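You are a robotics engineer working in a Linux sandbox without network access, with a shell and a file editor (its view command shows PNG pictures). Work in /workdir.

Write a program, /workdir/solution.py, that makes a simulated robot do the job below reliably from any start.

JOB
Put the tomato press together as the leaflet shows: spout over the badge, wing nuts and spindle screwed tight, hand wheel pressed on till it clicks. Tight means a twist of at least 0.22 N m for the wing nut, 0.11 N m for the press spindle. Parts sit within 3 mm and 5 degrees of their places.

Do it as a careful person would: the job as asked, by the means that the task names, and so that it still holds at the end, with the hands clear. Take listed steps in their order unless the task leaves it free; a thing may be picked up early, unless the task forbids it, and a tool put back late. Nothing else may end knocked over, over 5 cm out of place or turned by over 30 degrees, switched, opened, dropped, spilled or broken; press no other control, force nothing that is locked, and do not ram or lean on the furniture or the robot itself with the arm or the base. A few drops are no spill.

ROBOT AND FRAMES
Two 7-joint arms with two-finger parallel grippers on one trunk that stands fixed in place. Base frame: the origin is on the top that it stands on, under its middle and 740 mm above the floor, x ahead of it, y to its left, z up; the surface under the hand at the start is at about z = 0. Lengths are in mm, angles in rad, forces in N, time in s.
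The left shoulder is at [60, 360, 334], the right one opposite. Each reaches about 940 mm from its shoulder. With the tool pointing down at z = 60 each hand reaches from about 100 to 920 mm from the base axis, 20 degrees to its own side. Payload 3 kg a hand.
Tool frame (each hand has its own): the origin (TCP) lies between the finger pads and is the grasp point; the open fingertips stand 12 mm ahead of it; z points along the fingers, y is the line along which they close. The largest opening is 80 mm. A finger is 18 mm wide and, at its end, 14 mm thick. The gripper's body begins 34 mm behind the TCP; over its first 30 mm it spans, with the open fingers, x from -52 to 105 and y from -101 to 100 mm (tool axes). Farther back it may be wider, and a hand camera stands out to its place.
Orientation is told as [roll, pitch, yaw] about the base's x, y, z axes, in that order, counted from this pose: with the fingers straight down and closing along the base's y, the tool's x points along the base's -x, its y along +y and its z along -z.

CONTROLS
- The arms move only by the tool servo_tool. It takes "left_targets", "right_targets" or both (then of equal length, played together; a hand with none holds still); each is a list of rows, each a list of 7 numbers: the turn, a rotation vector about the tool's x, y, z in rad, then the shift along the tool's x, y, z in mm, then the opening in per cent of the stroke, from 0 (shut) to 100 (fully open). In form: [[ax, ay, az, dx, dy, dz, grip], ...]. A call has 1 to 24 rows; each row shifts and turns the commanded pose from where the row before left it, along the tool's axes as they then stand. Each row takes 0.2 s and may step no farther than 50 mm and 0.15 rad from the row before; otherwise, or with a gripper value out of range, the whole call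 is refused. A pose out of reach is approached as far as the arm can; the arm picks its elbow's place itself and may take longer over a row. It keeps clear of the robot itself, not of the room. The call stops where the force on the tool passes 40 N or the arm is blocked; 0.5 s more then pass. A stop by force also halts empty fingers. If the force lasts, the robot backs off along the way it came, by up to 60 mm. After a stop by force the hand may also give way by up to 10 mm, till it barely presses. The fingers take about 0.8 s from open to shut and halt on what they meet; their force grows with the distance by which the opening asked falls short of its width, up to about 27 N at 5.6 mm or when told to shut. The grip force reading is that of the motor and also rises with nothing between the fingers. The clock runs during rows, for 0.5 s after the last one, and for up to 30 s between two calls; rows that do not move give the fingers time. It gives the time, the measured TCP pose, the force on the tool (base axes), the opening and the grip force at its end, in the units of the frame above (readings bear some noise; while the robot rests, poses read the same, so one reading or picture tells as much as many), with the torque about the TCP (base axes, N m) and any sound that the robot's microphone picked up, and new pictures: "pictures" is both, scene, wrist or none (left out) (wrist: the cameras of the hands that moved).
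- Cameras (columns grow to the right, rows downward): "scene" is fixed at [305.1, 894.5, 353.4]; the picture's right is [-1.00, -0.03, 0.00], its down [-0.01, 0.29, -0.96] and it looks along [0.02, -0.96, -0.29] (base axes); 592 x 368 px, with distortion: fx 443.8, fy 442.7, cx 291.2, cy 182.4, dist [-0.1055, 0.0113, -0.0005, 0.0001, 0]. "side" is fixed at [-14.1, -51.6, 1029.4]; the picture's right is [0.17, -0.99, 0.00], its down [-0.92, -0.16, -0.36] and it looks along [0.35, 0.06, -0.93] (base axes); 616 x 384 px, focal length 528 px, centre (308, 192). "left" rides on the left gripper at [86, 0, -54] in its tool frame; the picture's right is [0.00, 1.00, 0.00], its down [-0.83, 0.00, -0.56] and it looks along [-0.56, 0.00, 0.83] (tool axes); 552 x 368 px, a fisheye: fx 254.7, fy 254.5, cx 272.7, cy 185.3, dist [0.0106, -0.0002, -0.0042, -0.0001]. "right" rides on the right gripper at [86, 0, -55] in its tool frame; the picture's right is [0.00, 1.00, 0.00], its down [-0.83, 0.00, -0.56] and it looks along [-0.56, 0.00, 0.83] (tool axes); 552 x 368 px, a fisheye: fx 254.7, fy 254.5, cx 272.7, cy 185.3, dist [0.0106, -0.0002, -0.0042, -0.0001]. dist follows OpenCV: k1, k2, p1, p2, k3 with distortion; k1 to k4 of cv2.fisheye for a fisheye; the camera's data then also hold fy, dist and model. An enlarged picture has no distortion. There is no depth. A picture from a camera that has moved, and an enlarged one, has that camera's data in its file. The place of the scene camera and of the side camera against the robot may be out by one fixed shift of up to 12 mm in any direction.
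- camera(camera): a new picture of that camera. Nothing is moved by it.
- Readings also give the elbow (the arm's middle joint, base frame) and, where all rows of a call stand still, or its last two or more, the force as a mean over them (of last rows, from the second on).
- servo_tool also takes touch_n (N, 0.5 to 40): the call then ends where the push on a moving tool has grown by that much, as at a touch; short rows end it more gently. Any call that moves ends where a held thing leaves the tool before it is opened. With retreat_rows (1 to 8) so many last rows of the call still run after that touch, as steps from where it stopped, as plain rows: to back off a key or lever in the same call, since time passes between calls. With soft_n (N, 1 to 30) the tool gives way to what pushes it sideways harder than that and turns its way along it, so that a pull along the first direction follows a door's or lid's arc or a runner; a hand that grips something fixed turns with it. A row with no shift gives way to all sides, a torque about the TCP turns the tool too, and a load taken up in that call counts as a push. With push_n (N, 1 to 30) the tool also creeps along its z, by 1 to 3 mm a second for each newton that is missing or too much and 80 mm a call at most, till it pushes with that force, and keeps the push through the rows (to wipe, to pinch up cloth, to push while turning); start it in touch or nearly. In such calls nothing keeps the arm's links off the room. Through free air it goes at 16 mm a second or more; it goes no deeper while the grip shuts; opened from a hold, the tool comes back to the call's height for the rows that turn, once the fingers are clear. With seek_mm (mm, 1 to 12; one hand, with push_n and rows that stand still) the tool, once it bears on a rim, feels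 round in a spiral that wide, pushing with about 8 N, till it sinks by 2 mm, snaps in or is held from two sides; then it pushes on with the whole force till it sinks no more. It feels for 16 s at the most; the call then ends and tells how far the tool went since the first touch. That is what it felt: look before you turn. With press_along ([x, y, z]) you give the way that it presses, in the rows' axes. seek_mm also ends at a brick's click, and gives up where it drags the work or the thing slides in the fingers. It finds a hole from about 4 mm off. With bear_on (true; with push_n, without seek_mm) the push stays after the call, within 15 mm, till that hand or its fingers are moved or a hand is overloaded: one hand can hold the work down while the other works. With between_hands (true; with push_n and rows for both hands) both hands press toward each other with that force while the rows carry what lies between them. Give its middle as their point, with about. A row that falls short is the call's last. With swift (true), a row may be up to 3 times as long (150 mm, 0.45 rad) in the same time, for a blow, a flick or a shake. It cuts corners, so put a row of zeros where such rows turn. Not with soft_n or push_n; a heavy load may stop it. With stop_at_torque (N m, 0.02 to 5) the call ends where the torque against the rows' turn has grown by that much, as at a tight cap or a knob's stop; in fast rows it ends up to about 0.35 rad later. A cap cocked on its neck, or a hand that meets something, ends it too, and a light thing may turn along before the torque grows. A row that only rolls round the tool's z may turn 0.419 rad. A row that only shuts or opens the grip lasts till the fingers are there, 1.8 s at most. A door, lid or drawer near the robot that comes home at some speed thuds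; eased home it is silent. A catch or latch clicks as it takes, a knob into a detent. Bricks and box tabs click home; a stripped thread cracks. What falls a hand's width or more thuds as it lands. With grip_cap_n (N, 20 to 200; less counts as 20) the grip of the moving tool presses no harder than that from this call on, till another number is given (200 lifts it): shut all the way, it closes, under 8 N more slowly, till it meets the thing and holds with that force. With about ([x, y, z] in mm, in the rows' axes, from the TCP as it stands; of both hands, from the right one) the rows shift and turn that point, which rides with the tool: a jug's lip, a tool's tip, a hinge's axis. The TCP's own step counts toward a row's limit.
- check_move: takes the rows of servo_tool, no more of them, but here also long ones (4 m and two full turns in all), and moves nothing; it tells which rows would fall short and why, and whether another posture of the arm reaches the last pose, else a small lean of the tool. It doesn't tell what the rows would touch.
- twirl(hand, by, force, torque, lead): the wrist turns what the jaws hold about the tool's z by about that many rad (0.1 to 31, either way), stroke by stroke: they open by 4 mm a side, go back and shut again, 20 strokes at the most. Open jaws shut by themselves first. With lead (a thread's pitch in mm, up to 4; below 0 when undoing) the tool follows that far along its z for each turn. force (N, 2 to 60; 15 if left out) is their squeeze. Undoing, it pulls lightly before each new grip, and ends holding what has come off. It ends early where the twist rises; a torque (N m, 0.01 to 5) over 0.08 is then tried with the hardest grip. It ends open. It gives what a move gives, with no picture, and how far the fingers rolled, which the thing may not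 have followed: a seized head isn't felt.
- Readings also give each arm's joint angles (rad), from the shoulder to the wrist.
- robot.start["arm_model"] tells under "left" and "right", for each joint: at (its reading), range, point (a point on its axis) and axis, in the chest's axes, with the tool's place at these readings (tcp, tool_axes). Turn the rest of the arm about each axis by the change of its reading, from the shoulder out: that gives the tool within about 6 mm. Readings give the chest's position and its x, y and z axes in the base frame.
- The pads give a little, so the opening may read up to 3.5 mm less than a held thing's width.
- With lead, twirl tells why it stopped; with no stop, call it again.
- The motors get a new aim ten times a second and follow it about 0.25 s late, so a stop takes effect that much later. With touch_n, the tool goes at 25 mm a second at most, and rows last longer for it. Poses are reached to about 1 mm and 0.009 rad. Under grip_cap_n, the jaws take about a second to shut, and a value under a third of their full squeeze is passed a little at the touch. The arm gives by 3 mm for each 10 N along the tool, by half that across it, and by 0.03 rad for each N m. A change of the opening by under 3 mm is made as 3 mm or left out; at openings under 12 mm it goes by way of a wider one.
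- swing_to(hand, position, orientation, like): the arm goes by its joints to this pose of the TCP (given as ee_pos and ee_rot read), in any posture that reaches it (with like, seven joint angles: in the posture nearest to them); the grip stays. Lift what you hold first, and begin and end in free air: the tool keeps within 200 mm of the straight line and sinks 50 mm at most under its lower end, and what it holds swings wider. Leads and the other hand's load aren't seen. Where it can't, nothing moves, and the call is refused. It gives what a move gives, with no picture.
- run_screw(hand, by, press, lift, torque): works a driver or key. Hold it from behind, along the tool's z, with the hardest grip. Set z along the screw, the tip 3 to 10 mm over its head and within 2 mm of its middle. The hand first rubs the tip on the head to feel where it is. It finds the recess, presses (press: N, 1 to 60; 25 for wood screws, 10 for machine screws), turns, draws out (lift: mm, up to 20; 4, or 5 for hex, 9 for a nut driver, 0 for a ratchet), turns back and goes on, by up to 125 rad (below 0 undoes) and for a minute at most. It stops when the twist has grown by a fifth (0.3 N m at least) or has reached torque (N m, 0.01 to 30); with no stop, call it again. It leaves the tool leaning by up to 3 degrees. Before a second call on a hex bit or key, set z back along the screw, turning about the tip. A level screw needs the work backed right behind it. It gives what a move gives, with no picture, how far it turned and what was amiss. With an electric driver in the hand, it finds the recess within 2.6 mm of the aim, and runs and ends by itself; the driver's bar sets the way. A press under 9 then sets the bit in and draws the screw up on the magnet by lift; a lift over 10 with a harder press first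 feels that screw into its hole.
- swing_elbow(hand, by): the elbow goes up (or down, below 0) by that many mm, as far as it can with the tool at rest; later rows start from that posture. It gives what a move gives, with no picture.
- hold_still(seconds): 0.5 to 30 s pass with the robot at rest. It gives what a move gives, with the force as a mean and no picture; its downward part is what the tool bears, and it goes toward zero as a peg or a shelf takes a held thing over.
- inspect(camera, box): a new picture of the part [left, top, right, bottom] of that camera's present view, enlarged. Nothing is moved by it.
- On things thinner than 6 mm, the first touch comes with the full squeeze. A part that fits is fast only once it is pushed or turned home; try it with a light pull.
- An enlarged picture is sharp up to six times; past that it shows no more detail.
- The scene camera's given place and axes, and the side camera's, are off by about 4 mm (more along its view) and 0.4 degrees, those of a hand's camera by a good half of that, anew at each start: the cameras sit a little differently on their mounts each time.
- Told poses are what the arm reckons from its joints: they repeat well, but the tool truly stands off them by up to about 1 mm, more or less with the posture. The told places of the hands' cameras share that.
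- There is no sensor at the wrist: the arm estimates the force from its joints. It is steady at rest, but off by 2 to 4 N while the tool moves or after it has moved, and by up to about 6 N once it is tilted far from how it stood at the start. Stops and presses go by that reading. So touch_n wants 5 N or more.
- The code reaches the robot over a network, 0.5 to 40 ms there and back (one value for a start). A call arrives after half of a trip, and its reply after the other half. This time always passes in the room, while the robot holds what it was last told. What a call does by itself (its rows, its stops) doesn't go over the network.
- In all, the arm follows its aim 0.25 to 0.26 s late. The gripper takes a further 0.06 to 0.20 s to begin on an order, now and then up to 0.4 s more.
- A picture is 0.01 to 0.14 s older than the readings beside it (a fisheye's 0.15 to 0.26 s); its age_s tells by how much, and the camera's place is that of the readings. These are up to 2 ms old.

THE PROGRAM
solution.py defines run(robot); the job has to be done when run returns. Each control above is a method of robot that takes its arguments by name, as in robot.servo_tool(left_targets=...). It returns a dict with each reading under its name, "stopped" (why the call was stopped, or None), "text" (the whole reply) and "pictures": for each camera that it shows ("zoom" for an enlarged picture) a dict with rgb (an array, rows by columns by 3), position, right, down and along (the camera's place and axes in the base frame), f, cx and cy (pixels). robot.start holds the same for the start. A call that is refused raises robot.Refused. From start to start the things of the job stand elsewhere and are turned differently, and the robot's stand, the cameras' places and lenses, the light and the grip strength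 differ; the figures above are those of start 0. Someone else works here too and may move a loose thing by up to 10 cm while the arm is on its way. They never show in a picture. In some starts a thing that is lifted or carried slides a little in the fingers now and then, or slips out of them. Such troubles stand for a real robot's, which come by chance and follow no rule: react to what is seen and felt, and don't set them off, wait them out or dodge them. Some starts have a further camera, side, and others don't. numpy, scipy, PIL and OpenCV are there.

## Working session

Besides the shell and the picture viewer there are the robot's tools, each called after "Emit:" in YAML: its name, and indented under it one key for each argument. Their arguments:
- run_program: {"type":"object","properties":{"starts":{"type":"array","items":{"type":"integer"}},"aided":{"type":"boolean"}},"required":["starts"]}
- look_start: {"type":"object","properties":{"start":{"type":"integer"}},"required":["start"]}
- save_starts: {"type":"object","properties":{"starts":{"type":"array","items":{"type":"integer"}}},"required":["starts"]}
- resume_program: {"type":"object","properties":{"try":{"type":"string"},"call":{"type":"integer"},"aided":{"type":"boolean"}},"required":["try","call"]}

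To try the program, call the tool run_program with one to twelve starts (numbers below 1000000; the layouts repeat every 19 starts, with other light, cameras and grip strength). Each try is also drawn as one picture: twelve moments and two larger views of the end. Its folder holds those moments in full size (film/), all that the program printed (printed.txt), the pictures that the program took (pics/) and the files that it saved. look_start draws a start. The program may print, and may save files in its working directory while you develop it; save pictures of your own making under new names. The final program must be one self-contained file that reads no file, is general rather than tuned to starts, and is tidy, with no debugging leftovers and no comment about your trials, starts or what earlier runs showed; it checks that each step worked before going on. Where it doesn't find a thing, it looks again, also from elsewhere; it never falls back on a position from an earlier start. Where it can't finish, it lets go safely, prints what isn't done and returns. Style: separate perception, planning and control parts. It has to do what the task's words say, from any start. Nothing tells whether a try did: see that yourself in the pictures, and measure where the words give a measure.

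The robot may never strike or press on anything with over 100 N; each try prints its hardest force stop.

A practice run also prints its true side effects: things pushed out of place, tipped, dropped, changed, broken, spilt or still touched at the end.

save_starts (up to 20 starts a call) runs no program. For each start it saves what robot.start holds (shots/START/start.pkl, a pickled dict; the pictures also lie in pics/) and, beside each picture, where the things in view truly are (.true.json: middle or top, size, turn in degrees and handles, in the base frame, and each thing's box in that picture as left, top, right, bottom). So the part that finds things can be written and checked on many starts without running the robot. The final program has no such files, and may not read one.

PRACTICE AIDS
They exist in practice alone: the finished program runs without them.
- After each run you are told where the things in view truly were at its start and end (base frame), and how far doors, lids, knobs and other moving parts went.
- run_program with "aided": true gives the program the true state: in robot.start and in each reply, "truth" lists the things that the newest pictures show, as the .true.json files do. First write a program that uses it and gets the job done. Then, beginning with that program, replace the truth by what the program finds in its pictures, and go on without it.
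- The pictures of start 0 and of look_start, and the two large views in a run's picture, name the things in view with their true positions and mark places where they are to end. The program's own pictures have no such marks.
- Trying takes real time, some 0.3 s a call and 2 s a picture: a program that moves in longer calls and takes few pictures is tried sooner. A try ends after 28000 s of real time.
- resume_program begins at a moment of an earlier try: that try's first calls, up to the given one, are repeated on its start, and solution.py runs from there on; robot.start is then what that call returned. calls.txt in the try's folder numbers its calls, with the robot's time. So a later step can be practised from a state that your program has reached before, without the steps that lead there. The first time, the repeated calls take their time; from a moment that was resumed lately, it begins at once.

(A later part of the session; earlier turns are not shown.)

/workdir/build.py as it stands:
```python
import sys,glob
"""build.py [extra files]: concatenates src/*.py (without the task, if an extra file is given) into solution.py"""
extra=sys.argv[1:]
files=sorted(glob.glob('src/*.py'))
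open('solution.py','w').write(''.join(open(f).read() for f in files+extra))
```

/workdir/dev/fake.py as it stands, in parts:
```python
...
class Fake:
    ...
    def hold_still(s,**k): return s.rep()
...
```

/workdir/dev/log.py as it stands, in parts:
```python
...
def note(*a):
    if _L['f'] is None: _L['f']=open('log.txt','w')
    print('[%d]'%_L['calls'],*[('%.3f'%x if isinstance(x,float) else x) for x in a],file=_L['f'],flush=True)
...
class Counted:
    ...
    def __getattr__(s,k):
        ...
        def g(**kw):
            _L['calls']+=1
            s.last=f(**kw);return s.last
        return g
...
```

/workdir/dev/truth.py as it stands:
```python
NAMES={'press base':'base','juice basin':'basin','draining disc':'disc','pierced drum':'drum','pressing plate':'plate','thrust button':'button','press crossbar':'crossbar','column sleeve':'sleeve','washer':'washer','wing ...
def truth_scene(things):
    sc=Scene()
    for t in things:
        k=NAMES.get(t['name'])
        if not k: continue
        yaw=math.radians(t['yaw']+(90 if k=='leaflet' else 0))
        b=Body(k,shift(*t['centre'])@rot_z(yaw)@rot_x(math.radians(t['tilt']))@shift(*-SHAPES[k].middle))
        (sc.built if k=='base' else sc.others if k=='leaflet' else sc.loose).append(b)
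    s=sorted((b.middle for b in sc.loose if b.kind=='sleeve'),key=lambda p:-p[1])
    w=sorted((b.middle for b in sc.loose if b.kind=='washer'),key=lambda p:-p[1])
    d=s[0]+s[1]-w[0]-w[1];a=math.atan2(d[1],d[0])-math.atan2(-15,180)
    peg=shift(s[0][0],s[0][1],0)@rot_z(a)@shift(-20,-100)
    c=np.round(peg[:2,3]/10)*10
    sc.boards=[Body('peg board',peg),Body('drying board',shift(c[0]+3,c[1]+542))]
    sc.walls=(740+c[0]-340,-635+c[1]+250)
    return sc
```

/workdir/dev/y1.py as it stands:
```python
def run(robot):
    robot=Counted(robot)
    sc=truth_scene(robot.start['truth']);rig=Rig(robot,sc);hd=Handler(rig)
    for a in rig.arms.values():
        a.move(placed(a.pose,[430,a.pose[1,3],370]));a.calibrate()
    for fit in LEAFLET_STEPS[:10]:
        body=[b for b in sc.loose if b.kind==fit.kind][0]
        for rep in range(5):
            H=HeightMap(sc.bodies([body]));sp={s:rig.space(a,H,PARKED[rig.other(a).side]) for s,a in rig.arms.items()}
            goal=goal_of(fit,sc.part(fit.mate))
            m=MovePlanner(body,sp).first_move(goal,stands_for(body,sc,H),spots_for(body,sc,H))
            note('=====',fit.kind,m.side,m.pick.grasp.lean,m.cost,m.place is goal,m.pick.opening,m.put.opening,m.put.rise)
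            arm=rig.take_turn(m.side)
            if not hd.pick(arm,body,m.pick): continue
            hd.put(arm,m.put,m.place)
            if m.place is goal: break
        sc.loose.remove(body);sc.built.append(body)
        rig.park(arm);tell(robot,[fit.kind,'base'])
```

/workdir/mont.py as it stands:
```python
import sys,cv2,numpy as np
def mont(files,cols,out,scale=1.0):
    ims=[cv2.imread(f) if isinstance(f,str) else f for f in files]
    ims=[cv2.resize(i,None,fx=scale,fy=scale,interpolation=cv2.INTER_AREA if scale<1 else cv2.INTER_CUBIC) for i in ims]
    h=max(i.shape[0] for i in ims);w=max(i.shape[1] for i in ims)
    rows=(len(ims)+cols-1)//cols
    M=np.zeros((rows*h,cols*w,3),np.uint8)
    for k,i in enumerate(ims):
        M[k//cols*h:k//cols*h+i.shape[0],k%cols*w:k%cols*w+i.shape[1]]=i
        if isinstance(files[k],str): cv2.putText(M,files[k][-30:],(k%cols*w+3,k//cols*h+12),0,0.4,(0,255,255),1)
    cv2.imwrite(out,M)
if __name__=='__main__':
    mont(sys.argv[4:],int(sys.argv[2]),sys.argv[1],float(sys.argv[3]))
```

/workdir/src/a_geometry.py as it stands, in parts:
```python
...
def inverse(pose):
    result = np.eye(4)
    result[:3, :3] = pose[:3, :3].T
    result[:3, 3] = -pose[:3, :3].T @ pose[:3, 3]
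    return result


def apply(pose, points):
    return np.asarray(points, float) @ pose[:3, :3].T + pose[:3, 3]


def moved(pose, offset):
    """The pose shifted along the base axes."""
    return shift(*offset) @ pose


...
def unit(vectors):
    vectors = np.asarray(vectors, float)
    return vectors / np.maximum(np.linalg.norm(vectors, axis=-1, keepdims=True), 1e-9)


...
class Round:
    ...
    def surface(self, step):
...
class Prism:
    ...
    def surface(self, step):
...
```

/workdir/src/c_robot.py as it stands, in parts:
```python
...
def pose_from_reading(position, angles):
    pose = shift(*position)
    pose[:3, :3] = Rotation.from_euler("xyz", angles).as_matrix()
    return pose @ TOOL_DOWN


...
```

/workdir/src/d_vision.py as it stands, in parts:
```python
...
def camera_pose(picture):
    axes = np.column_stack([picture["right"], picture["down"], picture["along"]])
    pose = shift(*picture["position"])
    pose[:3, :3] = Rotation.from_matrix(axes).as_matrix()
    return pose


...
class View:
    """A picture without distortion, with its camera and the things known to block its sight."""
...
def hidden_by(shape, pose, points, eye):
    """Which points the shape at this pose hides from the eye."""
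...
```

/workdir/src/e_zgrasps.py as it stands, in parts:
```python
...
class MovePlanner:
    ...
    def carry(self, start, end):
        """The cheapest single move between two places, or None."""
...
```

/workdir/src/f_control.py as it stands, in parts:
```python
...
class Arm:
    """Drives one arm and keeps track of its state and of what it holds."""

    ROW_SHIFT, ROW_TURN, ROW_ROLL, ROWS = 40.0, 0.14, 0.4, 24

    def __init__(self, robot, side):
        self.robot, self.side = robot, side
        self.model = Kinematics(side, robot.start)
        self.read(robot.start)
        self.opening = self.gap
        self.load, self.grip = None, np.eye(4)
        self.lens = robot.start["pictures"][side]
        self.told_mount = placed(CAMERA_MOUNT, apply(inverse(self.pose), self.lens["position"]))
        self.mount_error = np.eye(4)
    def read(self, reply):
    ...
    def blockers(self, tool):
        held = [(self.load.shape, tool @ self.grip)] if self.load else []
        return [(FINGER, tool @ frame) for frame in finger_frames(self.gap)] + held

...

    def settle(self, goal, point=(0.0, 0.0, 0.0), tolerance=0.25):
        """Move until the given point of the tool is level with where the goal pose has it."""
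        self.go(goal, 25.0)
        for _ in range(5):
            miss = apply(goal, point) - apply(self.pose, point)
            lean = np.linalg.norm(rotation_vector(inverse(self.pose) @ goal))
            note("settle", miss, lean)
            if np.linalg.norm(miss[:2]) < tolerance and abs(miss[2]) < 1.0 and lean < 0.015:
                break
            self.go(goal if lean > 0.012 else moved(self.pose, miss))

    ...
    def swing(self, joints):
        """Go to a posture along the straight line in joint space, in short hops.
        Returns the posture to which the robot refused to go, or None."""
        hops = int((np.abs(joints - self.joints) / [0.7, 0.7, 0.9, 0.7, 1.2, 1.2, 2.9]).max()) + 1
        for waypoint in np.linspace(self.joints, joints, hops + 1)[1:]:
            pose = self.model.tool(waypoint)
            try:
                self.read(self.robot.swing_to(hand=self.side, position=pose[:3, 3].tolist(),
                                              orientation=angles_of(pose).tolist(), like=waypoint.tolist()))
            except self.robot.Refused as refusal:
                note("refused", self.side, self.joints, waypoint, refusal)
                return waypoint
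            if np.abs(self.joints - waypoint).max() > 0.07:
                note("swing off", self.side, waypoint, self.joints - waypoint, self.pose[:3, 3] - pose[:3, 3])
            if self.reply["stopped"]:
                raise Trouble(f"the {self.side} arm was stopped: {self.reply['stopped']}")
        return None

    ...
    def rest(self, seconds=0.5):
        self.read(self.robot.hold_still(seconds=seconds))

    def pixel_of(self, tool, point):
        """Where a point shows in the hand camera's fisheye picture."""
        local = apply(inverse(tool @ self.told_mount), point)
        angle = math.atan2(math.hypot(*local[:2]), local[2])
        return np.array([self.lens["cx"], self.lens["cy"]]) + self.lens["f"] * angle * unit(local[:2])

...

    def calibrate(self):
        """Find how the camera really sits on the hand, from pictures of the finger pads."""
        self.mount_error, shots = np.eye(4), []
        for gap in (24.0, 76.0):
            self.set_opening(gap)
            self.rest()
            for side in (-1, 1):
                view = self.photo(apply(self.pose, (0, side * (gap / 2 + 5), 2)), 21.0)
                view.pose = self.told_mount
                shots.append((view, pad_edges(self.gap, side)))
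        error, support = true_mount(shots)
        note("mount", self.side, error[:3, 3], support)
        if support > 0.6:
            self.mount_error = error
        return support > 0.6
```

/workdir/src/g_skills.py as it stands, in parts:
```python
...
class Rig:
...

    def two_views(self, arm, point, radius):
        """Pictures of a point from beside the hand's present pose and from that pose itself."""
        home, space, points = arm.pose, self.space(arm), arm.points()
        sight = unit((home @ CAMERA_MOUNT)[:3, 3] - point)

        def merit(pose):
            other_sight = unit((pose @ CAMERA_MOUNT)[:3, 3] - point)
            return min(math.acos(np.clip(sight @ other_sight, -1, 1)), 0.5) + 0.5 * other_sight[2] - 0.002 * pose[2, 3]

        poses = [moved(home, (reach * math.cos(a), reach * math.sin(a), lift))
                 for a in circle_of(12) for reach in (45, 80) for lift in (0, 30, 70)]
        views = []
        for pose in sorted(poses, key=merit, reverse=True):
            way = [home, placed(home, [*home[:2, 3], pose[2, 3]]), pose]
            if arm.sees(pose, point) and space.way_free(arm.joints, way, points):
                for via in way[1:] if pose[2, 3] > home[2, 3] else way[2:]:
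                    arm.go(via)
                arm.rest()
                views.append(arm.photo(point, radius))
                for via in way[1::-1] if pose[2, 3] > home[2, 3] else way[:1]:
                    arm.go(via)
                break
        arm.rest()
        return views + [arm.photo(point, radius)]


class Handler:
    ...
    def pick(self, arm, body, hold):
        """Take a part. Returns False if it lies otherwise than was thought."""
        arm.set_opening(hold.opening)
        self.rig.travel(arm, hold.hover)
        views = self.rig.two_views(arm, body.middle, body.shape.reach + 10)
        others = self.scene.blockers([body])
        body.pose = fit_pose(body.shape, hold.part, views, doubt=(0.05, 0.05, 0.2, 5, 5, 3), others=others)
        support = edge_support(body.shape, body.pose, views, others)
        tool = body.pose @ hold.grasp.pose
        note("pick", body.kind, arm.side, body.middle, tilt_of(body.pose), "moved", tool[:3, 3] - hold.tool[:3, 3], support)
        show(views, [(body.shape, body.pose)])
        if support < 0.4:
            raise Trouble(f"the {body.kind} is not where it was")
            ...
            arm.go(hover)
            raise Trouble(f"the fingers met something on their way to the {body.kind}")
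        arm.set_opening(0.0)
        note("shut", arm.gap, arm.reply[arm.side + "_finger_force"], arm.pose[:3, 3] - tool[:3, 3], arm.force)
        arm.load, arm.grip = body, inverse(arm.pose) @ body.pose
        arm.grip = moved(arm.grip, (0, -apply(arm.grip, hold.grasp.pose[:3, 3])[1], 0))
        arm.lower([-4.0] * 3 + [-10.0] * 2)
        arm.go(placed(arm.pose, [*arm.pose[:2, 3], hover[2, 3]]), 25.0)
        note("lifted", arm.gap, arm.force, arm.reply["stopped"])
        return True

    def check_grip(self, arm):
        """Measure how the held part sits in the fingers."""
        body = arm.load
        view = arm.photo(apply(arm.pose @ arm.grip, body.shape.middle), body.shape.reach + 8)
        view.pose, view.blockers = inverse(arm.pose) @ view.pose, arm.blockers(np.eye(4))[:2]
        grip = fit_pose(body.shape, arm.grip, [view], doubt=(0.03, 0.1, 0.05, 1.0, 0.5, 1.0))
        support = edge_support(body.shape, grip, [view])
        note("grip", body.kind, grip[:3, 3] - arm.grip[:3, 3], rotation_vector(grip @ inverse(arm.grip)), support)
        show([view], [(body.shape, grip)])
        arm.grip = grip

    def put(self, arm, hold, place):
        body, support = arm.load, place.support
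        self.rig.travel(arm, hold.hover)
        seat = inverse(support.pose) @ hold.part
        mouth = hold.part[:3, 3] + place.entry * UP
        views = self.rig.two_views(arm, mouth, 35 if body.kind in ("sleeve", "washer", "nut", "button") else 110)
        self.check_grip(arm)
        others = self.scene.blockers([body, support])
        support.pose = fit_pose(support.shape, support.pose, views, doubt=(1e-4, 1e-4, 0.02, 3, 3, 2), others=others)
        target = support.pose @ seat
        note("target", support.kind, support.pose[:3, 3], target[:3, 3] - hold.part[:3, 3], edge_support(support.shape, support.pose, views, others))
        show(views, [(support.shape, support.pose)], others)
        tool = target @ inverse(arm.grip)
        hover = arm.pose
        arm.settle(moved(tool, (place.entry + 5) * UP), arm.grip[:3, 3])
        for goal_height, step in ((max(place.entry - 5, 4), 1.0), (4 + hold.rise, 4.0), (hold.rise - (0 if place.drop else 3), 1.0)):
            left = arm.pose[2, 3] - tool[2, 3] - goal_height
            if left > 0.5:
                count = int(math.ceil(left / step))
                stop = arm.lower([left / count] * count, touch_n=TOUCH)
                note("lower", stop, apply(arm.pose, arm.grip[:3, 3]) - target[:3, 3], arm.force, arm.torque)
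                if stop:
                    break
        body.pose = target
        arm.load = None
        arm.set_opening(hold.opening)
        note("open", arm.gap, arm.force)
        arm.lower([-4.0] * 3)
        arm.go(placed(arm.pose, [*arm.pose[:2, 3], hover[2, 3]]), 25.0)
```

```bash
cd /workdir && cat > dev/y2.py <<'EOF'
def run(robot):
    robot=Counted(robot)
    def up(steps,g=0):
        v=pose_from_reading(robot.last['left_ee_pos'],robot.last['left_ee_rot'])[2,:3]
        r=robot.servo_tool(left_targets=[[0,0,0,*(s*v),g] for s in steps],pictures='none')
        print(r['t'],r['left_ee_pos'],r['left_finger_gap'],r['left_finger_force'],r['left_ft_force'],r['stopped'],[l for l in r['text'].split('\n') if ':' not in l or 'sound' in l])
    robot.inspect(camera='left',box=[180,200,365,368])
    up([4,4,4,10,10])
    robot.hold_still(seconds=.5)
    robot.inspect(camera='left',box=[180,200,365,368])
    up([15])
EOF
python3 build.py dev/log.py dev/truth.py dev/y2.py
```

```text
(no output)
```

Emit:
resume_program:
  try: "runs/013_start0"
  call: 75
  aided: true

```text
start 0: the program crashed; ended at 84 s after 1 calls; force stops 0; side effects: press grate is still touched; picture: runs/015_start0/film.png
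truly, at the start (base frame, mm): press base middle [312.0, -15.0, 78.0], turned -170.0 degrees; juice basin middle [400.0, 363.0, 21.0], turned -90.0 degrees; draining disc middle [256.0, 368.0, 19.0], turned -90.0 degrees; pierced drum middle [395.0, 153.0, 41.0], turned -177.0 degrees; pressing plate middle [269.0, 213.0, 40.0], turned -90.0 degrees; thrust button middle [262.0, -241.0, 15.0], turned -120.0 degrees; press crossbar middle [430.0, -250.0, 20.0], turned -90.0 degrees; column sleeve middle [360.0, -150.0, 63.0], turned -90.0 degrees; washer middle [270.0, -145.0, 18.0], turned -90.0 degrees; column sleeve middle [360.0, -205.0, 63.0], turned -90.0 degrees; washer middle [270.0, -195.0, 18.0], turned -90.0 degrees; wing nut middle [210.0, -335.0, 8.0], turned -170.0 degrees; wing nut middle [228.0, -295.0, 16.0], turned -136.0 degrees; press spindle middle [319.0, -171.0, 20.0], turned -158.0 degrees; hand wheel middle [365.0, -374.0, 22.0], turned 76.0 degrees; press leaflet middle [625.0, 93.0, 133.0], turned -91.0 degrees
truly, at the end (base frame, mm): press base middle [312.0, -15.0, 78.0], turned -170.0 degrees; juice basin middle [311.0, -3.0, 31.0], turned -170.0 degrees; draining disc middle [256.0, 368.0, 19.0], turned -90.0 degrees; pierced drum middle [395.0, 153.0, 41.0], turned -177.0 degrees; pressing plate middle [269.0, 213.0, 40.0], turned -90.0 degrees; thrust button middle [262.0, -241.0, 15.0], turned -120.0 degrees; press crossbar middle [430.0, -250.0, 20.0], turned -90.0 degrees; column sleeve middle [360.0, -150.0, 63.0], turned -90.0 degrees; washer middle [270.0, -145.0, 18.0], turned -90.0 degrees; column sleeve middle [360.0, -205.0, 63.0], turned -90.0 degrees; washer middle [270.0, -195.0, 18.0], turned -90.0 degrees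; wing nut middle [210.0, -335.0, 8.0], turned -170.0 degrees; wing nut middle [228.0, -295.0, 16.0], turned -136.0 degrees; press spindle middle [319.0, -171.0, 20.0], turned -158.0 degrees; hand wheel middle [365.0, -374.0, 22.0], turned 76.0 degrees; white drying board middle [344.0, 288.0, 4.0], turned -90.0 degrees
Traceback (most recent call last):
  File "solution.py", line 1514, in run
    up([4,4,4,10,10])
    ~~^^^^^^^^^^^^^^^
  File "solution.py", line 1510, in up
    v=pose_from_reading(robot.last['left_ee_pos'],robot.last['left_ee_rot'])[2,:3]
                        ~~~~~~~~~~^^^^^^^^^^^^^^^
KeyError: 'left_ee_pos'
```

```bash
cd /workdir && sed -i "s|s.last=f(\*\*kw);return s.last|r=f(**kw)\n            if 'left_ee_pos' in r: s.last=r\n            return r|" dev/log.py && cat >> dev/y2.py <<'EOF'
    for k in range(4):
        up([-15,-10,-10,-4,-4,-3.5]);up([0],45);up([0]);up([4,4,4,10,10]);up([15])
EOF
python3 build.py dev/log.py dev/truth.py dev/y2.py
```

```text
(no output)
```

Emit:
resume_program:
  try: "runs/013_start0"
  call: 75
  aided: true

```text
start 0: the program ran to its end; ended at 111 s after 25 calls; force stops 0; side effects: press grate is still touched; picture: runs/016_start0/film.png
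truly, at the start (base frame, mm): press base middle [312.0, -15.0, 78.0], turned -170.0 degrees; juice basin middle [400.0, 363.0, 21.0], turned -90.0 degrees; draining disc middle [256.0, 368.0, 19.0], turned -90.0 degrees; pierced drum middle [395.0, 153.0, 41.0], turned -177.0 degrees; pressing plate middle [269.0, 213.0, 40.0], turned -90.0 degrees; thrust button middle [262.0, -241.0, 15.0], turned -120.0 degrees; press crossbar middle [430.0, -250.0, 20.0], turned -90.0 degrees; column sleeve middle [360.0, -150.0, 63.0], turned -90.0 degrees; washer middle [270.0, -145.0, 18.0], turned -90.0 degrees; column sleeve middle [360.0, -205.0, 63.0], turned -90.0 degrees; washer middle [270.0, -195.0, 18.0], turned -90.0 degrees; wing nut middle [210.0, -335.0, 8.0], turned -170.0 degrees; wing nut middle [228.0, -295.0, 16.0], turned -136.0 degrees; press spindle middle [319.0, -171.0, 20.0], turned -158.0 degrees; hand wheel middle [365.0, -374.0, 22.0], turned 76.0 degrees; press leaflet middle [625.0, 93.0, 133.0], turned -91.0 degrees
truly, at the end (base frame, mm): press base middle [312.0, -15.0, 78.0], turned -170.0 degrees; juice basin middle [311.0, -3.0, 31.0], turned -170.0 degrees; draining disc middle [255.0, 368.0, 66.0], turned -90.0 degrees; pierced drum middle [395.0, 153.0, 41.0], turned -177.0 degrees; pressing plate middle [269.0, 213.0, 40.0], turned -90.0 degrees; thrust button middle [262.0, -241.0, 15.0], turned -120.0 degrees; press crossbar middle [430.0, -250.0, 20.0], turned -90.0 degrees; column sleeve middle [360.0, -150.0, 63.0], turned -90.0 degrees; washer middle [270.0, -145.0, 18.0], turned -90.0 degrees; column sleeve middle [360.0, -205.0, 63.0], turned -90.0 degrees; washer middle [270.0, -195.0, 18.0], turned -90.0 degrees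; wing nut middle [210.0, -335.0, 8.0], turned -170.0 degrees; wing nut middle [228.0, -295.0, 16.0], turned -136.0 degrees; press spindle middle [319.0, -171.0, 20.0], turned -158.0 degrees; hand wheel middle [365.0, -374.0, 22.0], turned 76.0 degrees; white drying board middle [344.0, 288.0, 4.0], turned -90.0 degrees
85.5 [257.5, 367.4, 62.3] 23.2 26.6 [-0.8, 1.3, -0.7] None []
87.2 [257.3, 366.9, 77.2] 23.2 27.3 [0.3, 1.2, 0.3] None []
88.9 [258.4, 367.4, 31.4] 23.2 26.8 [1.4, 2.2, -0.2] None []
89.8 [258.4, 367.4, 31.4] 36.2 0.0 [1.4, 2.3, 0.3] None []
91.0 [258.5, 367.4, 31.4] 23.2 26.6 [1.5, 2.1, 0.3] None []
92.5 [257.7, 367.2, 62.7] 23.2 27.0 [-1.0, 0.5, -0.3] None []
93.2 [258.4, 367.2, 77.5] 23.2 27.2 [-1.0, 0.4, -1.6] None []
94.8 [257.9, 367.4, 31.4] 23.2 27.3 [-1.0, 1.9, 0.4] None []
95.8 [257.9, 367.4, 31.4] 36.2 0.0 [-1.0, 1.8, 0.9] None []
96.9 [257.9, 367.4, 31.3] 23.2 26.9 [-0.9, 1.7, 0.9] None []
98.4 [257.3, 367.2, 63.7] 23.2 27.1 [-0.8, 2.7, -0.8] None []
99.1 [257.8, 367.3, 78.2] 23.2 27.1 [0.1, 2.0, -0.5] None []
100.8 [258.2, 367.4, 32.0] 23.2 27.2 [-0.1, 1.9, -0.8] None []
101.7 [258.2, 367.4, 32.0] 36.2 0.1 [-0.1, 1.8, -0.3] None []
102.8 [258.2, 367.4, 31.9] 23.2 27.1 [0.0, 1.8, -0.3] None []
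104.3 [257.8, 367.6, 64.1] 23.2 26.8 [-0.6, 1.7, -0.9] None []
105.0 [257.8, 367.5, 79.0] 23.2 27.1 [-0.6, 3.2, -0.4] None []
106.7 [258.0, 367.5, 32.3] 23.2 27.0 [-0.9, 0.7, -0.3] None []
107.6 [258.1, 367.5, 32.2] 36.2 0.1 [-0.8, 0.7, 0.0] None []
108.7 [258.1, 367.5, 32.2] 23.2 27.1 [-0.8, 0.7, 0.1] None []
110.2 [257.6, 367.5, 64.6] 23.2 27.0 [-0.5, 2.2, 0.2] None []
110.9 [257.6, 367.4, 79.6] 23.2 26.6 [0.5, 2.2, 0.7] None []
```

```bash
cd /workdir
python3 - <<'EOF'
s=open('/workdir/src/f_control.py').read()
a=s.index("    def pixel_of(");b=s.index("    def calibrate(")
s=s[:a]+'''    def offsets_of(self, tool, points):
        """Where points show in the hand camera's fisheye picture, from its centre."""
        local = apply(inverse(tool @ self.told_mount), points)
        angles = np.arctan2(np.hypot(local[..., 0], local[..., 1]), local[..., 2])
        return self.lens["f"] * angles[..., None] * unit(local[..., :2])

    def sees(self, tool, point, border=25):
        offset, eye = self.offsets_of(tool, point), (tool @ self.told_mount)[:3, 3]
        inside = (offset > self.FIELD[0] + border).all() and (offset < self.FIELD[1] - border).all()
        return inside and not any(hidden_by(*blocker, point[None], eye)[0] for blocker in self.blockers(tool)[:2])

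    def photo(self, points, margin):
        """An enlarged picture of the points and a margin around them. The arm should be at rest."""
        points = (np.reshape(points, (-1, 1, 3)) + margin * np.r_[np.eye(3), -np.eye(3)]).reshape(-1, 3)
        offsets = np.clip(self.offsets_of(self.pose, points), *self.FIELD)
        half = np.minimum(max(np.ptp(offsets, axis=0).max() / 2, 46), np.ptp(self.FIELD, axis=0) / 2)
        middle = np.clip((offsets.min(0) + offsets.max(0)) / 2, self.FIELD[0] + half, self.FIELD[1] - half)
        middle += self.lens["cx"], self.lens["cy"]
        frame = [int(v) for v in (*(middle - half), *(middle + half))]
        picture = self.robot.inspect(camera=self.side, box=frame)["pictures"]["zoom"]
        return View(np.asarray(picture["rgb"]), camera_pose(picture) @ self.mount_error, picture["f"],
                    (picture["cx"] - 0.5, picture["cy"] - 0.5), self.blockers(self.pose))

'''+s[b:]
s=s.replace('''ROWS = 40.0, 0.14, 0.4, 24
''','''ROWS = 40.0, 0.14, 0.4, 24
    FIELD = np.array([[-180.0, -170.0], [180.0, 165.0]])    # the useful part of the fisheye picture
''')
s=s.replace("tolerance=0.25","tolerance=0.35").replace("moved(self.pose, miss))","moved(self.pose, 0.7 * miss))")
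s=s.replace('''            note("settle", miss, lean)
''','').replace('''0.7 * miss))
''','''0.7 * miss))
        note("settle", _, miss, lean)
''')
s=s.replace('''            if np.abs(self.joints - waypoint).max() > 0.07:''','''            if np.abs((self.joints - waypoint)[[1, 3, 5]]).max() > 0.05:''')
open('/workdir/src/f_control.py','w').write(s)
s=open('/workdir/src/g_skills.py').read()
s=s.replace('''    def two_views(self, arm, point, radius):
        """Pictures of a point from beside the hand's present pose and from that pose itself."""
''','''    def two_views(self, arm, subject, margin):
        """Pictures of some points from beside the hand's present pose and from that pose itself."""
        point = np.reshape(subject, (-1, 3)).mean(0)
''').replace("arm.photo(point, radius)","arm.photo(subject, margin)")
s=s.replace("self.rig.two_views(arm, body.middle, body.shape.reach + 10)","self.rig.two_views(arm, body.surface(9.0), 8.0)")
s=s.replace("arm.photo(apply(arm.pose @ arm.grip, body.shape.middle), body.shape.reach + 8)","arm.photo(apply(arm.pose @ arm.grip, body.shape.surface(9.0)), 6.0)")
s=s.replace('''        note("lifted", arm.gap, arm.force, arm.reply["stopped"])
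''','''        note("lifted", arm.gap, arm.force, arm.reply["stopped"])
        if arm.gap < hold.grasp.width / 2:
            arm.load = None
            return False
''')
s=s.replace('''35 if body.kind in ("sleeve", "washer", "nut", "button") else 110)''','''25 if body.kind in ("sleeve", "washer", "nut", "button") else 90)''')
open('/workdir/src/g_skills.py','w').write(s)
s=open('/workdir/dev/y1.py').read()
s=s.replace("if not hd.pick(arm,body,m.pick): continue","""if not hd.pick(arm,body,m.pick): continue""")
open('/workdir/dev/y1.py','w').write(s)
EOF
python3 build.py dev/log.py dev/truth.py dev/y1.py && python3 -c "import solution"
```

```text
(no output)
```

Emit:
run_program:
  starts: [0,8]
  aided: true

```text
start 0: the program crashed; ended at 88 s after 78 calls; force stops 0; side effects: none; picture: runs/017_start0/film.png
truly, at the start (base frame, mm): press base middle [312.0, -15.0, 78.0], turned -170.0 degrees; juice basin middle [400.0, 363.0, 21.0], turned -90.0 degrees; draining disc middle [256.0, 368.0, 19.0], turned -90.0 degrees; pierced drum middle [395.0, 153.0, 41.0], turned -177.0 degrees; pressing plate middle [269.0, 213.0, 40.0], turned -90.0 degrees; thrust button middle [262.0, -241.0, 15.0], turned -120.0 degrees; press crossbar middle [430.0, -250.0, 20.0], turned -90.0 degrees; column sleeve middle [360.0, -150.0, 63.0], turned -90.0 degrees; washer middle [270.0, -145.0, 18.0], turned -90.0 degrees; column sleeve middle [360.0, -205.0, 63.0], turned -90.0 degrees; washer middle [270.0, -195.0, 18.0], turned -90.0 degrees; wing nut middle [210.0, -335.0, 8.0], turned -170.0 degrees; wing nut middle [228.0, -295.0, 16.0], turned -136.0 degrees; press spindle middle [319.0, -171.0, 20.0], turned -158.0 degrees; hand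 wheel middle [365.0, -374.0, 22.0], turned 76.0 degrees; press leaflet middle [625.0, 93.0, 133.0], turned -91.0 degrees
truly, at the end (base frame, mm): press base middle [312.0, -15.0, 78.0], turned -170.0 degrees; juice basin middle [310.0, -4.0, 31.0], turned -170.0 degrees; draining disc middle [256.0, 367.0, 19.0], turned -89.0 degrees; pierced drum middle [395.0, 153.0, 41.0], turned -177.0 degrees; pressing plate middle [269.0, 213.0, 40.0], turned -90.0 degrees; thrust button middle [262.0, -241.0, 15.0], turned -120.0 degrees; press crossbar middle [430.0, -250.0, 20.0], turned -90.0 degrees; column sleeve middle [360.0, -150.0, 63.0], turned -90.0 degrees; washer middle [270.0, -145.0, 18.0], turned -90.0 degrees; column sleeve middle [360.0, -205.0, 63.0], turned -90.0 degrees; washer middle [270.0, -195.0, 18.0], turned -90.0 degrees; wing nut middle [210.0, -335.0, 8.0], turned -170.0 degrees; wing nut middle [228.0, -295.0, 16.0], turned -136.0 degrees; press spindle middle [319.0, -171.0, 20.0], turned -158.0 degrees; hand wheel middle [365.0, -374.0, 22.0], turned 76.0 degrees; white drying board middle [344.0, 288.0, 4.0], turned -90.0 degrees
Traceback (most recent call last):
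  File "solution.py", line 1528, in run
    if not hd.pick(arm,body,m.pick): continue
           ~~~~~~~^^^^^^^^^^^^^^^^^
  File "solution.py", line 1421, in pick
    arm.go(placed(arm.pose, [*arm.pose[:2, 3], hover[2, 3]]), 25.0)
    ~~~~~~^^^^^^^^^^^^^^^^^^^^^^^^^^^^^^^^^^^^^^^^^^^^^^^^^^^^^^^^^
  File "solution.py", line 1229, in go
    raise Trouble(f"the {self.side} hand did not get where it was sent ({stop or 'out of reach'})")
<run_path>.Trouble: the left hand did not get where it was sent (stopped in row 1 (left hand): the held thing left the tool; the commanded pose is now the measured one)

start 8: the program crashed; ended at 407 s after 361 calls; force stops 0; side effects: none; picture: runs/017_start8/film.png
truly, at the start (base frame, mm): press base middle [285.0, 65.0, 78.0], turned -90.0 degrees; juice basin middle [401.0, 410.0, 21.0], turned -90.0 degrees; draining disc middle [257.0, 415.0, 19.0], turned -90.0 degrees; pierced drum middle [406.0, 245.0, 41.0], turned -68.0 degrees; pressing plate middle [270.0, 260.0, 40.0], turned -90.0 degrees; thrust button middle [336.0, -269.0, 15.0], turned 28.0 degrees; press crossbar middle [430.0, -200.0, 20.0], turned -90.0 degrees; column sleeve middle [360.0, -100.0, 63.0], turned -90.0 degrees; washer middle [270.0, -95.0, 18.0], turned -90.0 degrees; column sleeve middle [360.0, -155.0, 63.0], turned -90.0 degrees; washer middle [270.0, -145.0, 18.0], turned -90.0 degrees; wing nut middle [270.0, -200.0, 18.0], turned 0.0 degrees; wing nut middle [208.0, -200.0, 8.0], turned -8.0 degrees; press spindle middle [311.0, -114.0, 20.0], turned 152.0 degrees; hand wheel middle [359.0, -345.0, 17.0], turned -108.0 degrees; press leaflet middle [621.0, 104.0, 133.0], turned -90.0 degrees
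truly, at the end (base frame, mm): press base middle [285.0, 65.0, 78.0], turned -90.0 degrees; juice basin middle [274.0, 64.0, 31.0], turned -85.0 degrees; draining disc middle [286.0, 65.0, 33.0], turned -105.0 degrees; pierced drum middle [287.0, 64.0, 55.0], turned -91.0 degrees; pressing plate middle [287.0, 65.0, 76.0], turned -118.0 degrees; thrust button middle [287.0, 65.0, 107.0], turned -180.0 degrees; press crossbar middle [287.0, 64.0, 158.0], turned -91.0 degrees; column sleeve middle [285.0, -17.0, 73.0], turned -68.0 degrees; washer middle [286.0, -17.0, 154.0], turned -83.0 degrees; column sleeve middle [286.0, 147.0, 73.0], turned 145.0 degrees; washer middle [270.0, -145.0, 18.0], turned -90.0 degrees; wing nut middle [270.0, -200.0, 18.0], turned 0.0 degrees; wing nut middle [208.0, -200.0, 8.0], turned -8.0 degrees; press spindle middle [311.0, -114.0, 20.0], turned 152.0 degrees; hand wheel middle [359.0, -345.0, 17.0], turned -108.0 degrees; white peg board middle [340.0, -200.0, 21.0], turned -90.0 degrees
Traceback (most recent call last):
  File "solution.py", line 1528, in run
    if not hd.pick(arm,body,m.pick): continue
           ~~~~~~~^^^^^^^^^^^^^^^^^
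  File "solution.py", line 1396, in pick
    self.rig.travel(arm, hold.hover)
    ~~~~~~~~~~~~~~~^^^^^^^^^^^^^^^^^
  File "solution.py", line 1349, in travel
    raise Trouble(f"the {arm.side} arm finds no way to where it is needed")
<run_path>.Trouble: the right arm finds no way to where it is needed
```

```bash
cd /workdir; ls runs | tail -2; cat runs/017_start8/log.txt
```

```text
017_start0
017_start8
[9] mount left [ 2.35  3.72 -1.06] 0.855
[18] mount right [ 0.99  2.23 -5.78] 0.879
[18] ===== basin left 0.000 0.147 True 14.500 14.500 0.000
[27] pick basin left [400.52 409.11  20.24] 0.006 moved [-0.53 -1.16 -0.33] 0.688
[29] settle 1 [-0.27 -0.22 -0.03] 0.006
[30] down None [ 0.47 -0.78  0.13] [ 0.30 -0.50 -0.20]
[31] shut 3.400 36.500 [ 0.17 -0.58 -0.07] [-0.50 -0.50 -0.60]
[33] lifted 3.400 [-0.10 -1.30 -1.90] None
[42] grip basin [-2.04  0.20  0.78] [0.01 0.00 0.04] 0.808
[42] target base [286.63  64.43   1.34] [ 0.13 -0.57  1.59] 0.710
[44] settle 1 [0.27 0.14 0.24] 0.008
[45] lower None [-0.17  0.31  3.86] [-0.40 -0.70 -1.10] [ 0.02 -0.13  0.13]
[46] lower None [ 0.34  0.25 -2.31] [-0.60 -1.10  0.50] [ 0.12 -0.13  0.09]
[47] open 14.400 [-0.30 -1.50  0.00]
[52]   TRUTH press base [285.0, 65.0, 78.0] -90.000 0 [0.0, 156.0]
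[52]   TRUTH juice basin [275.0, 64.0, 31.0] -85.000 0 [18.0, 44.0]
[52] ===== disc left 0.785 2.244 True 35.600 35.600 0.000
[61] pick disc left [256.73 415.76  14.39] 0.076 moved [-1.23  0.59 -4.22] 0.848
[61] ===== disc left 0.785 2.411 True 35.600 35.600 0.000
[69] pick disc left [256.65 415.35  15.22] 0.078 moved [-0.04 -0.07  0.78] 0.844
[73] settle 3 [-0.20 -0.01  0.32] 0.006
[74] down stopped in row 8 (left hand): the force on the tool changed by as much as was asked; the commanded pose now lies on the row's line, as far along as the tool got [1.00 0.41 2.98] [ 0.10 -0.60  2.50]
[75] shut 22.400 37.200 [1.00 0.31 3.18] [-0.50 -0.50  2.70]
[77] lifted 21.600 [-1.00 -0.80  0.10] None
[86] grip disc [-0.90 -0.21  0.34] [0.00 0.03 0.00] 0.836
[86] target basin [287.69  65.57  16.23] [ 1.06  1.14 -3.11] 0.736
[91] settle 4 [0.23 0.03 0.07] 0.003
[92] lower None [ 0.17 -0.33  4.83] [-0.20 -3.20  3.40] [ 0.22 -0.37 -0.17]
[93] lower None [-0.03 -0.13  3.63] [-0.80 -3.00  1.40] [ 0.30 -0.31 -0.19]
[94] lower None [-0.43 -0.33 -1.97] [-1.40 -3.00  2.40] [ 0.19 -0.20 -0.14]
[95] open 35.600 [-1.10 -3.00  1.80]
[100]   TRUTH press base [285.0, 65.0, 78.0] -90.000 0 [0.0, 156.0]
[100]   TRUTH draining disc [286.0, 65.0, 33.0] -105.000 0 [22.0, 44.0]
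[100] ===== drum left 0.000 0.167 True 15.000 15.000 0.000
[109] pick drum left [405.57 243.91  40.17] 0.007 moved [-0.55 -1.58 -0.70] 0.810
[114] settle 4 [-0.52  0.19 -0.30] 0.005
[115] down None [ 0.72 -0.39 -0.70] [0.00 0.50 0.00]
[116] shut 3.600 36.800 [ 0.82 -0.39 -0.70] [0.00 0.00 0.00]
[118] lifted 3.600 [-0.20 -0.10 -1.40] None
[129] grip drum [-2.20  0.61  0.04] [ 0.00 -0.00 -0.07] 0.794
[129] target disc [285.39  63.73  20.86] [-2.30 -1.84  0.63] 0.757
[133] settle 3 [-0.11 -0.18  0.70] 0.001
[134] lower None [ 0.51 -0.42  4.20] [ 0.40 -0.20 -1.20] [-0.09  0.02  0.07]
[135] lower stopped in row 8 (left hand): the force on the tool changed by as much as was asked; the commanded pose now lies on the row's line, as far along as the tool got [ 0.39 -0.42  0.55] [-1.00 -0.40 -0.40] [-0.10 -0.13  0.10]
[136] open 14.700 [-1.00 -0.30  0.60]
[141]   TRUTH press base [285.0, 65.0, 78.0] -90.000 0 [0.0, 156.0]
[141]   TRUTH pierced drum [287.0, 64.0, 55.0] -91.000 0 [22.0, 88.0]
[141] ===== plate right 0.000 0.977 True 35.600 35.600 0.000
[151] pick plate right [268.63 259.39  39.55] 0.005 moved [-1.34 -0.69 -0.45] 0.839
[154] settle 2 [ 0.16 -0.39  0.40] 0.005
[155] down None [0.04 0.29 0.40] [0.60 0.70 1.80]
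[156] shut 23.700 36.800 [-0.06  0.29  0.40] [0.30 1.40 1.70]
[158] lifted 23.700 [-0.80  1.50 -1.10] None
[168] grip plate [-0.97  0.32  0.07] [ 0.00 -0.00 -0.00] 0.848
[168] target drum [286.04  64.78  19.94] [ 0.64  1.05 -0.92] 0.855
[169] settle 0 [-0.10 -0.16 -0.19] 0.006
[170] lower None [-0.00  0.56 39.19] [-1.10  1.80 -1.20] [-0.21 -0.13  0.08]
[171] lower None [0.40 0.16 4.09] [-1.10  2.80 -1.90] [-0.20 -0.22  0.18]
[172] lower stopped in row 5 (right hand): the force on the tool changed by as much as was asked; the commanded pose now lies on the row's line, as far along as the tool got [0.37 0.43 1.69] [-0.60  2.60  0.50] [-0.24 -0.16  0.06]
[173] open 35.600 [-0.60  2.40  0.00]
[178]   TRUTH press base [285.0, 65.0, 78.0] -90.000 0 [0.0, 156.0]
[178]   TRUTH pressing plate [287.0, 65.0, 76.0] -118.000 0 [44.0, 108.0]
[178] ===== button left 0.000 1.623 True 36.000 36.000 0.000
[191] pick button left [ 335.68 -268.27   14.52] 0.003 moved [-0.14  0.65 -0.47] 0.865
[192] settle 0 [ 0.11 -0.43 -0.27] 0.005
[193] down None [ 0.29  0.43 -0.53] [0.50 0.10 0.10]
[194] shut 22.900 37.400 [ 0.29  0.43 -0.43] [0.40 0.00 0.50]
[196] lifted 22.900 [-0.90 -0.40  0.50] None
[206] grip button [-1.49 -0.08  2.46] [ 0.01 -0.01  0.00] 0.844
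[206] target plate [286.89  64.01  43.86] [ 0.86 -0.77  1.93] 0.827
[207] settle 0 [0.21 0.01 0.01] 0.001
[208] lower None [ 0.09 -0.31  4.29] [ 0.50 -0.90 -0.40] [0.08 0.10 0.20]
[209] lower None [ 0.19  0.19 -0.31] [-1.20 -1.30  0.50] [ 0.28 -0.11  0.10]
[210] open 35.600 [-0.80 -0.90  0.10]
[215]   TRUTH press base [285.0, 65.0, 78.0] -90.000 0 [0.0, 156.0]
[215]   TRUTH thrust button [287.0, 65.0, 107.0] -180.000 0 [100.0, 114.0]
[215] ===== sleeve left 0.000 1.265 True 32.000 32.000 0.000
[224] pick sleeve left [361.32 -99.61  62.63] 0.006 moved [ 0.85  0.37 -0.37] 0.821
[227] settle 2 [-0.05  0.27 -0.37] 0.005
[228] down None [ 0.95 -0.07 -0.43] [-1.10 -0.90 -0.50]
[229] shut 18.200 36.900 [ 0.95  0.03 -0.33] [-1.10 -0.70 -0.30]
[231] lifted 18.200 [ 0.30  0.20 -1.30] None
[240] grip sleeve [-0.20  0.44  0.16] [-0.00 -0.00  0.00] 0.863
[240] target base [287.26  65.23   0.64] [ 0.34  0.80 -0.70] 0.784
[241] settle 0 [ 0.24 -0.00 -0.03] 0.002
[242] lower None [ -0.26  -0.10 132.83] [-1.00 -0.90 -0.90] [-0.05 -0.07  0.23]
[244] lower None [-0.54  0.00  4.63] [ 0.10 -1.80  1.00] [ 0.21 -0.04  0.09]
[245] lower None [-0.54  0.40  0.33] [-0.10 -1.00  0.30] [-0.10 -0.03  0.28]
[246] open 32.200 [ 0.00 -1.00  0.90]
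[251]   TRUTH press base [285.0, 65.0, 78.0] -90.000 0 [0.0, 156.0]
[251]   TRUTH column sleeve [285.0, -17.0, 73.0] -68.000 0 [18.0, 128.0]
[251]   TRUTH column sleeve [360.0, -155.0, 63.0] -90.000 0 [8.0, 118.0]
[251] ===== sleeve right 0.000 1.733 True 32.000 32.000 0.000
[259] pick sleeve right [ 360.67 -154.84   61.70] 0.002 moved [ 0.35 -0.00 -1.30] 0.886
[263] settle 3 [ 0.35  0.00 -0.20] 0.005
[264] down None [-0.05 -0.40 -0.20] [ 1.30  2.00 -0.30]
[265] shut 19.000 37.500 [-0.05 -0.40 -0.10] [ 1.40  2.10 -0.20]
[267] lifted 19.000 [ 0.20  1.40 -0.70] None
[276] grip sleeve [-1.01  1.96 -0.25] [-0.00 -0.00  0.00] 0.860
[276] target base [286.44  63.19   0.76] [-1.28 -2.03  0.11] 0.804
[277] settle 0 [ 0.16 -0.12  0.11] 0.006
[278] lower None [  0.23   0.50 133.29] [-1.00  1.30 -1.10] [-0.14 -0.16  0.14]
[280] lower None [0.63 0.50 4.19] [0.60 1.60 1.00] [-0.15 -0.06  0.13]
[281] lower None [0.83 0.50 0.89] [-1.30  2.40 -1.50] [-0.26 -0.26  0.24]
[282] open 32.200 [-1.30  2.40 -0.80]
[287]   TRUTH press base [285.0, 65.0, 78.0] -90.000 0 [0.0, 156.0]
[287]   TRUTH column sleeve [285.0, -17.0, 73.0] -68.000 0 [18.0, 128.0]
[287]   TRUTH column sleeve [286.0, 147.0, 73.0] 145.000 0 [18.0, 128.0]
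[287] ===== crossbar right 0.000 0.185 True 44.000 44.000 0.000
[296] pick crossbar right [ 428.94 -200.50   19.21] 0.003 moved [-1.06 -0.51 -0.79] 0.865
[298] settle 1 [-0.36 -0.11  0.21] 0.003
[299] down None [0.66 0.41 0.49] [-0.10  2.50  0.80]
[300] shut 31.900 36.800 [0.66 0.41 0.59] [-0.90  0.80  0.80]
[302] lifted 31.900 [-0.60  2.70 -2.20] None
[311] grip crossbar [-0.34  1.46 -0.41] [-0.00  0.00 -0.00] 0.720
[311] target base [286.89  63.19  -1.49] [ 0.46 -0.00 -2.25] 0.715
[317] settle 4 [ 0.69  0.05 -0.41] 0.006
[318] lower stopped in row 9 (right hand): the force on the tool changed by as much as was asked; the commanded pose now lies on the row's line, as far along as the tool got [ 0.01  0.52 28.91] [ 0.00  0.30 -3.20] [ 0.00 -0.11  0.10]
[319] open 43.900 [ 0.40  0.20 -0.10]
[324]   TRUTH press base [285.0, 65.0, 78.0] -90.000 0 [0.0, 156.0]
[324]   TRUTH press crossbar [293.0, 64.0, 163.0] -91.000 29 [143.0, 183.0]
[324] ===== washer left -0.262 2.098 True 34.000 34.000 2.500
[334] pick washer left [269.20 -94.88  17.15] 0.026 moved [-0.70  0.61 -0.79] 0.808
[335] settle 0 [0.17 0.55 0.33] 0.003
[336] down None [-0.27 -0.65  0.67] [-0.20 -1.60 -0.30]
[337] shut 20.500 37.200 [-0.27 -0.65  0.67] [-0.10 -1.60 -0.40]
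[339] lifted 20.500 [-0.80 -2.50  0.50] None
[349] grip washer [-1.52  1.04  1.23] [ 0.03 -0.03 -0.02] 0.814
[349] target base [284.57  64.61  -0.84] [-1.39  1.43  0.65] 0.675
[350] settle 0 [-0.20 -0.02  0.13] 0.003
[351] lower stopped in row 10 (left hand): the force on the tool changed by as much as was asked; the commanded pose now lies on the row's line, as far along as the tool got [-0.30 -0.08 11.17] [-0.80 -1.50  0.00] [0.20 0.21 0.07]
[352] open 33.500 [-0.50 -1.90 -0.10]
[357]   TRUTH press base [285.0, 65.0, 78.0] -90.000 0 [0.0, 156.0]
[357]   TRUTH washer [286.0, -17.0, 154.0] -83.000 7 [151.0, 157.0]
[357]   TRUTH washer [270.0, -145.0, 18.0] -90.000 0 [16.0, 19.0]
[357] ===== washer right 0.000 2.428 True 34.000 34.000 5
[361] refused right [-0.70 -0.04  0.95  2.66 -0.88  0.55 -1.79] [-0.91  0.45  1.36  2.90 -1.27  0.46 -2.26] it found no way there; nothing moved
```

```bash
cd /workdir && ls runs/017_start8/s*.jpg | tr '\n' ' ' | sed 's|runs/017_start8/||g'; python3 mont.py v/a.png 4 0.75 runs/017_start8/s0{03,06,07,11,12,15}_*.jpg runs/017_start8/s*_311.jpg runs/017_start8/s*_206.jpg
```

```text
s001_27.jpg s002_27.jpg s003_42.jpg s004_42.jpg s005_42.jpg s006_61.jpg s007_61.jpg s008_69.jpg s009_69.jpg s010_86.jpg s011_86.jpg s012_86.jpg s013_109.jpg s014_109.jpg s015_129.jpg s016_129.jpg s017_129.jpg s018_151.jpg s019_151.jpg s020_168.jpg s021_168.jpg s022_168.jpg s023_191.jpg s024_191.jpg s025_206.jpg s026_206.jpg s027_206.jpg s028_224.jpg s029_224.jpg s030_240.jpg s031_240.jpg s032_240.jpg s033_259.jpg s034_259.jpg s035_276.jpg s036_276.jpg s037_276.jpg s038_296.jpg s039_296.jpg s040_311.jpg s041_311.jpg s042_311.jpg s043_334.jpg s044_334.jpg s045_349.jpg s046_349.jpg s047_349.jpg 
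```

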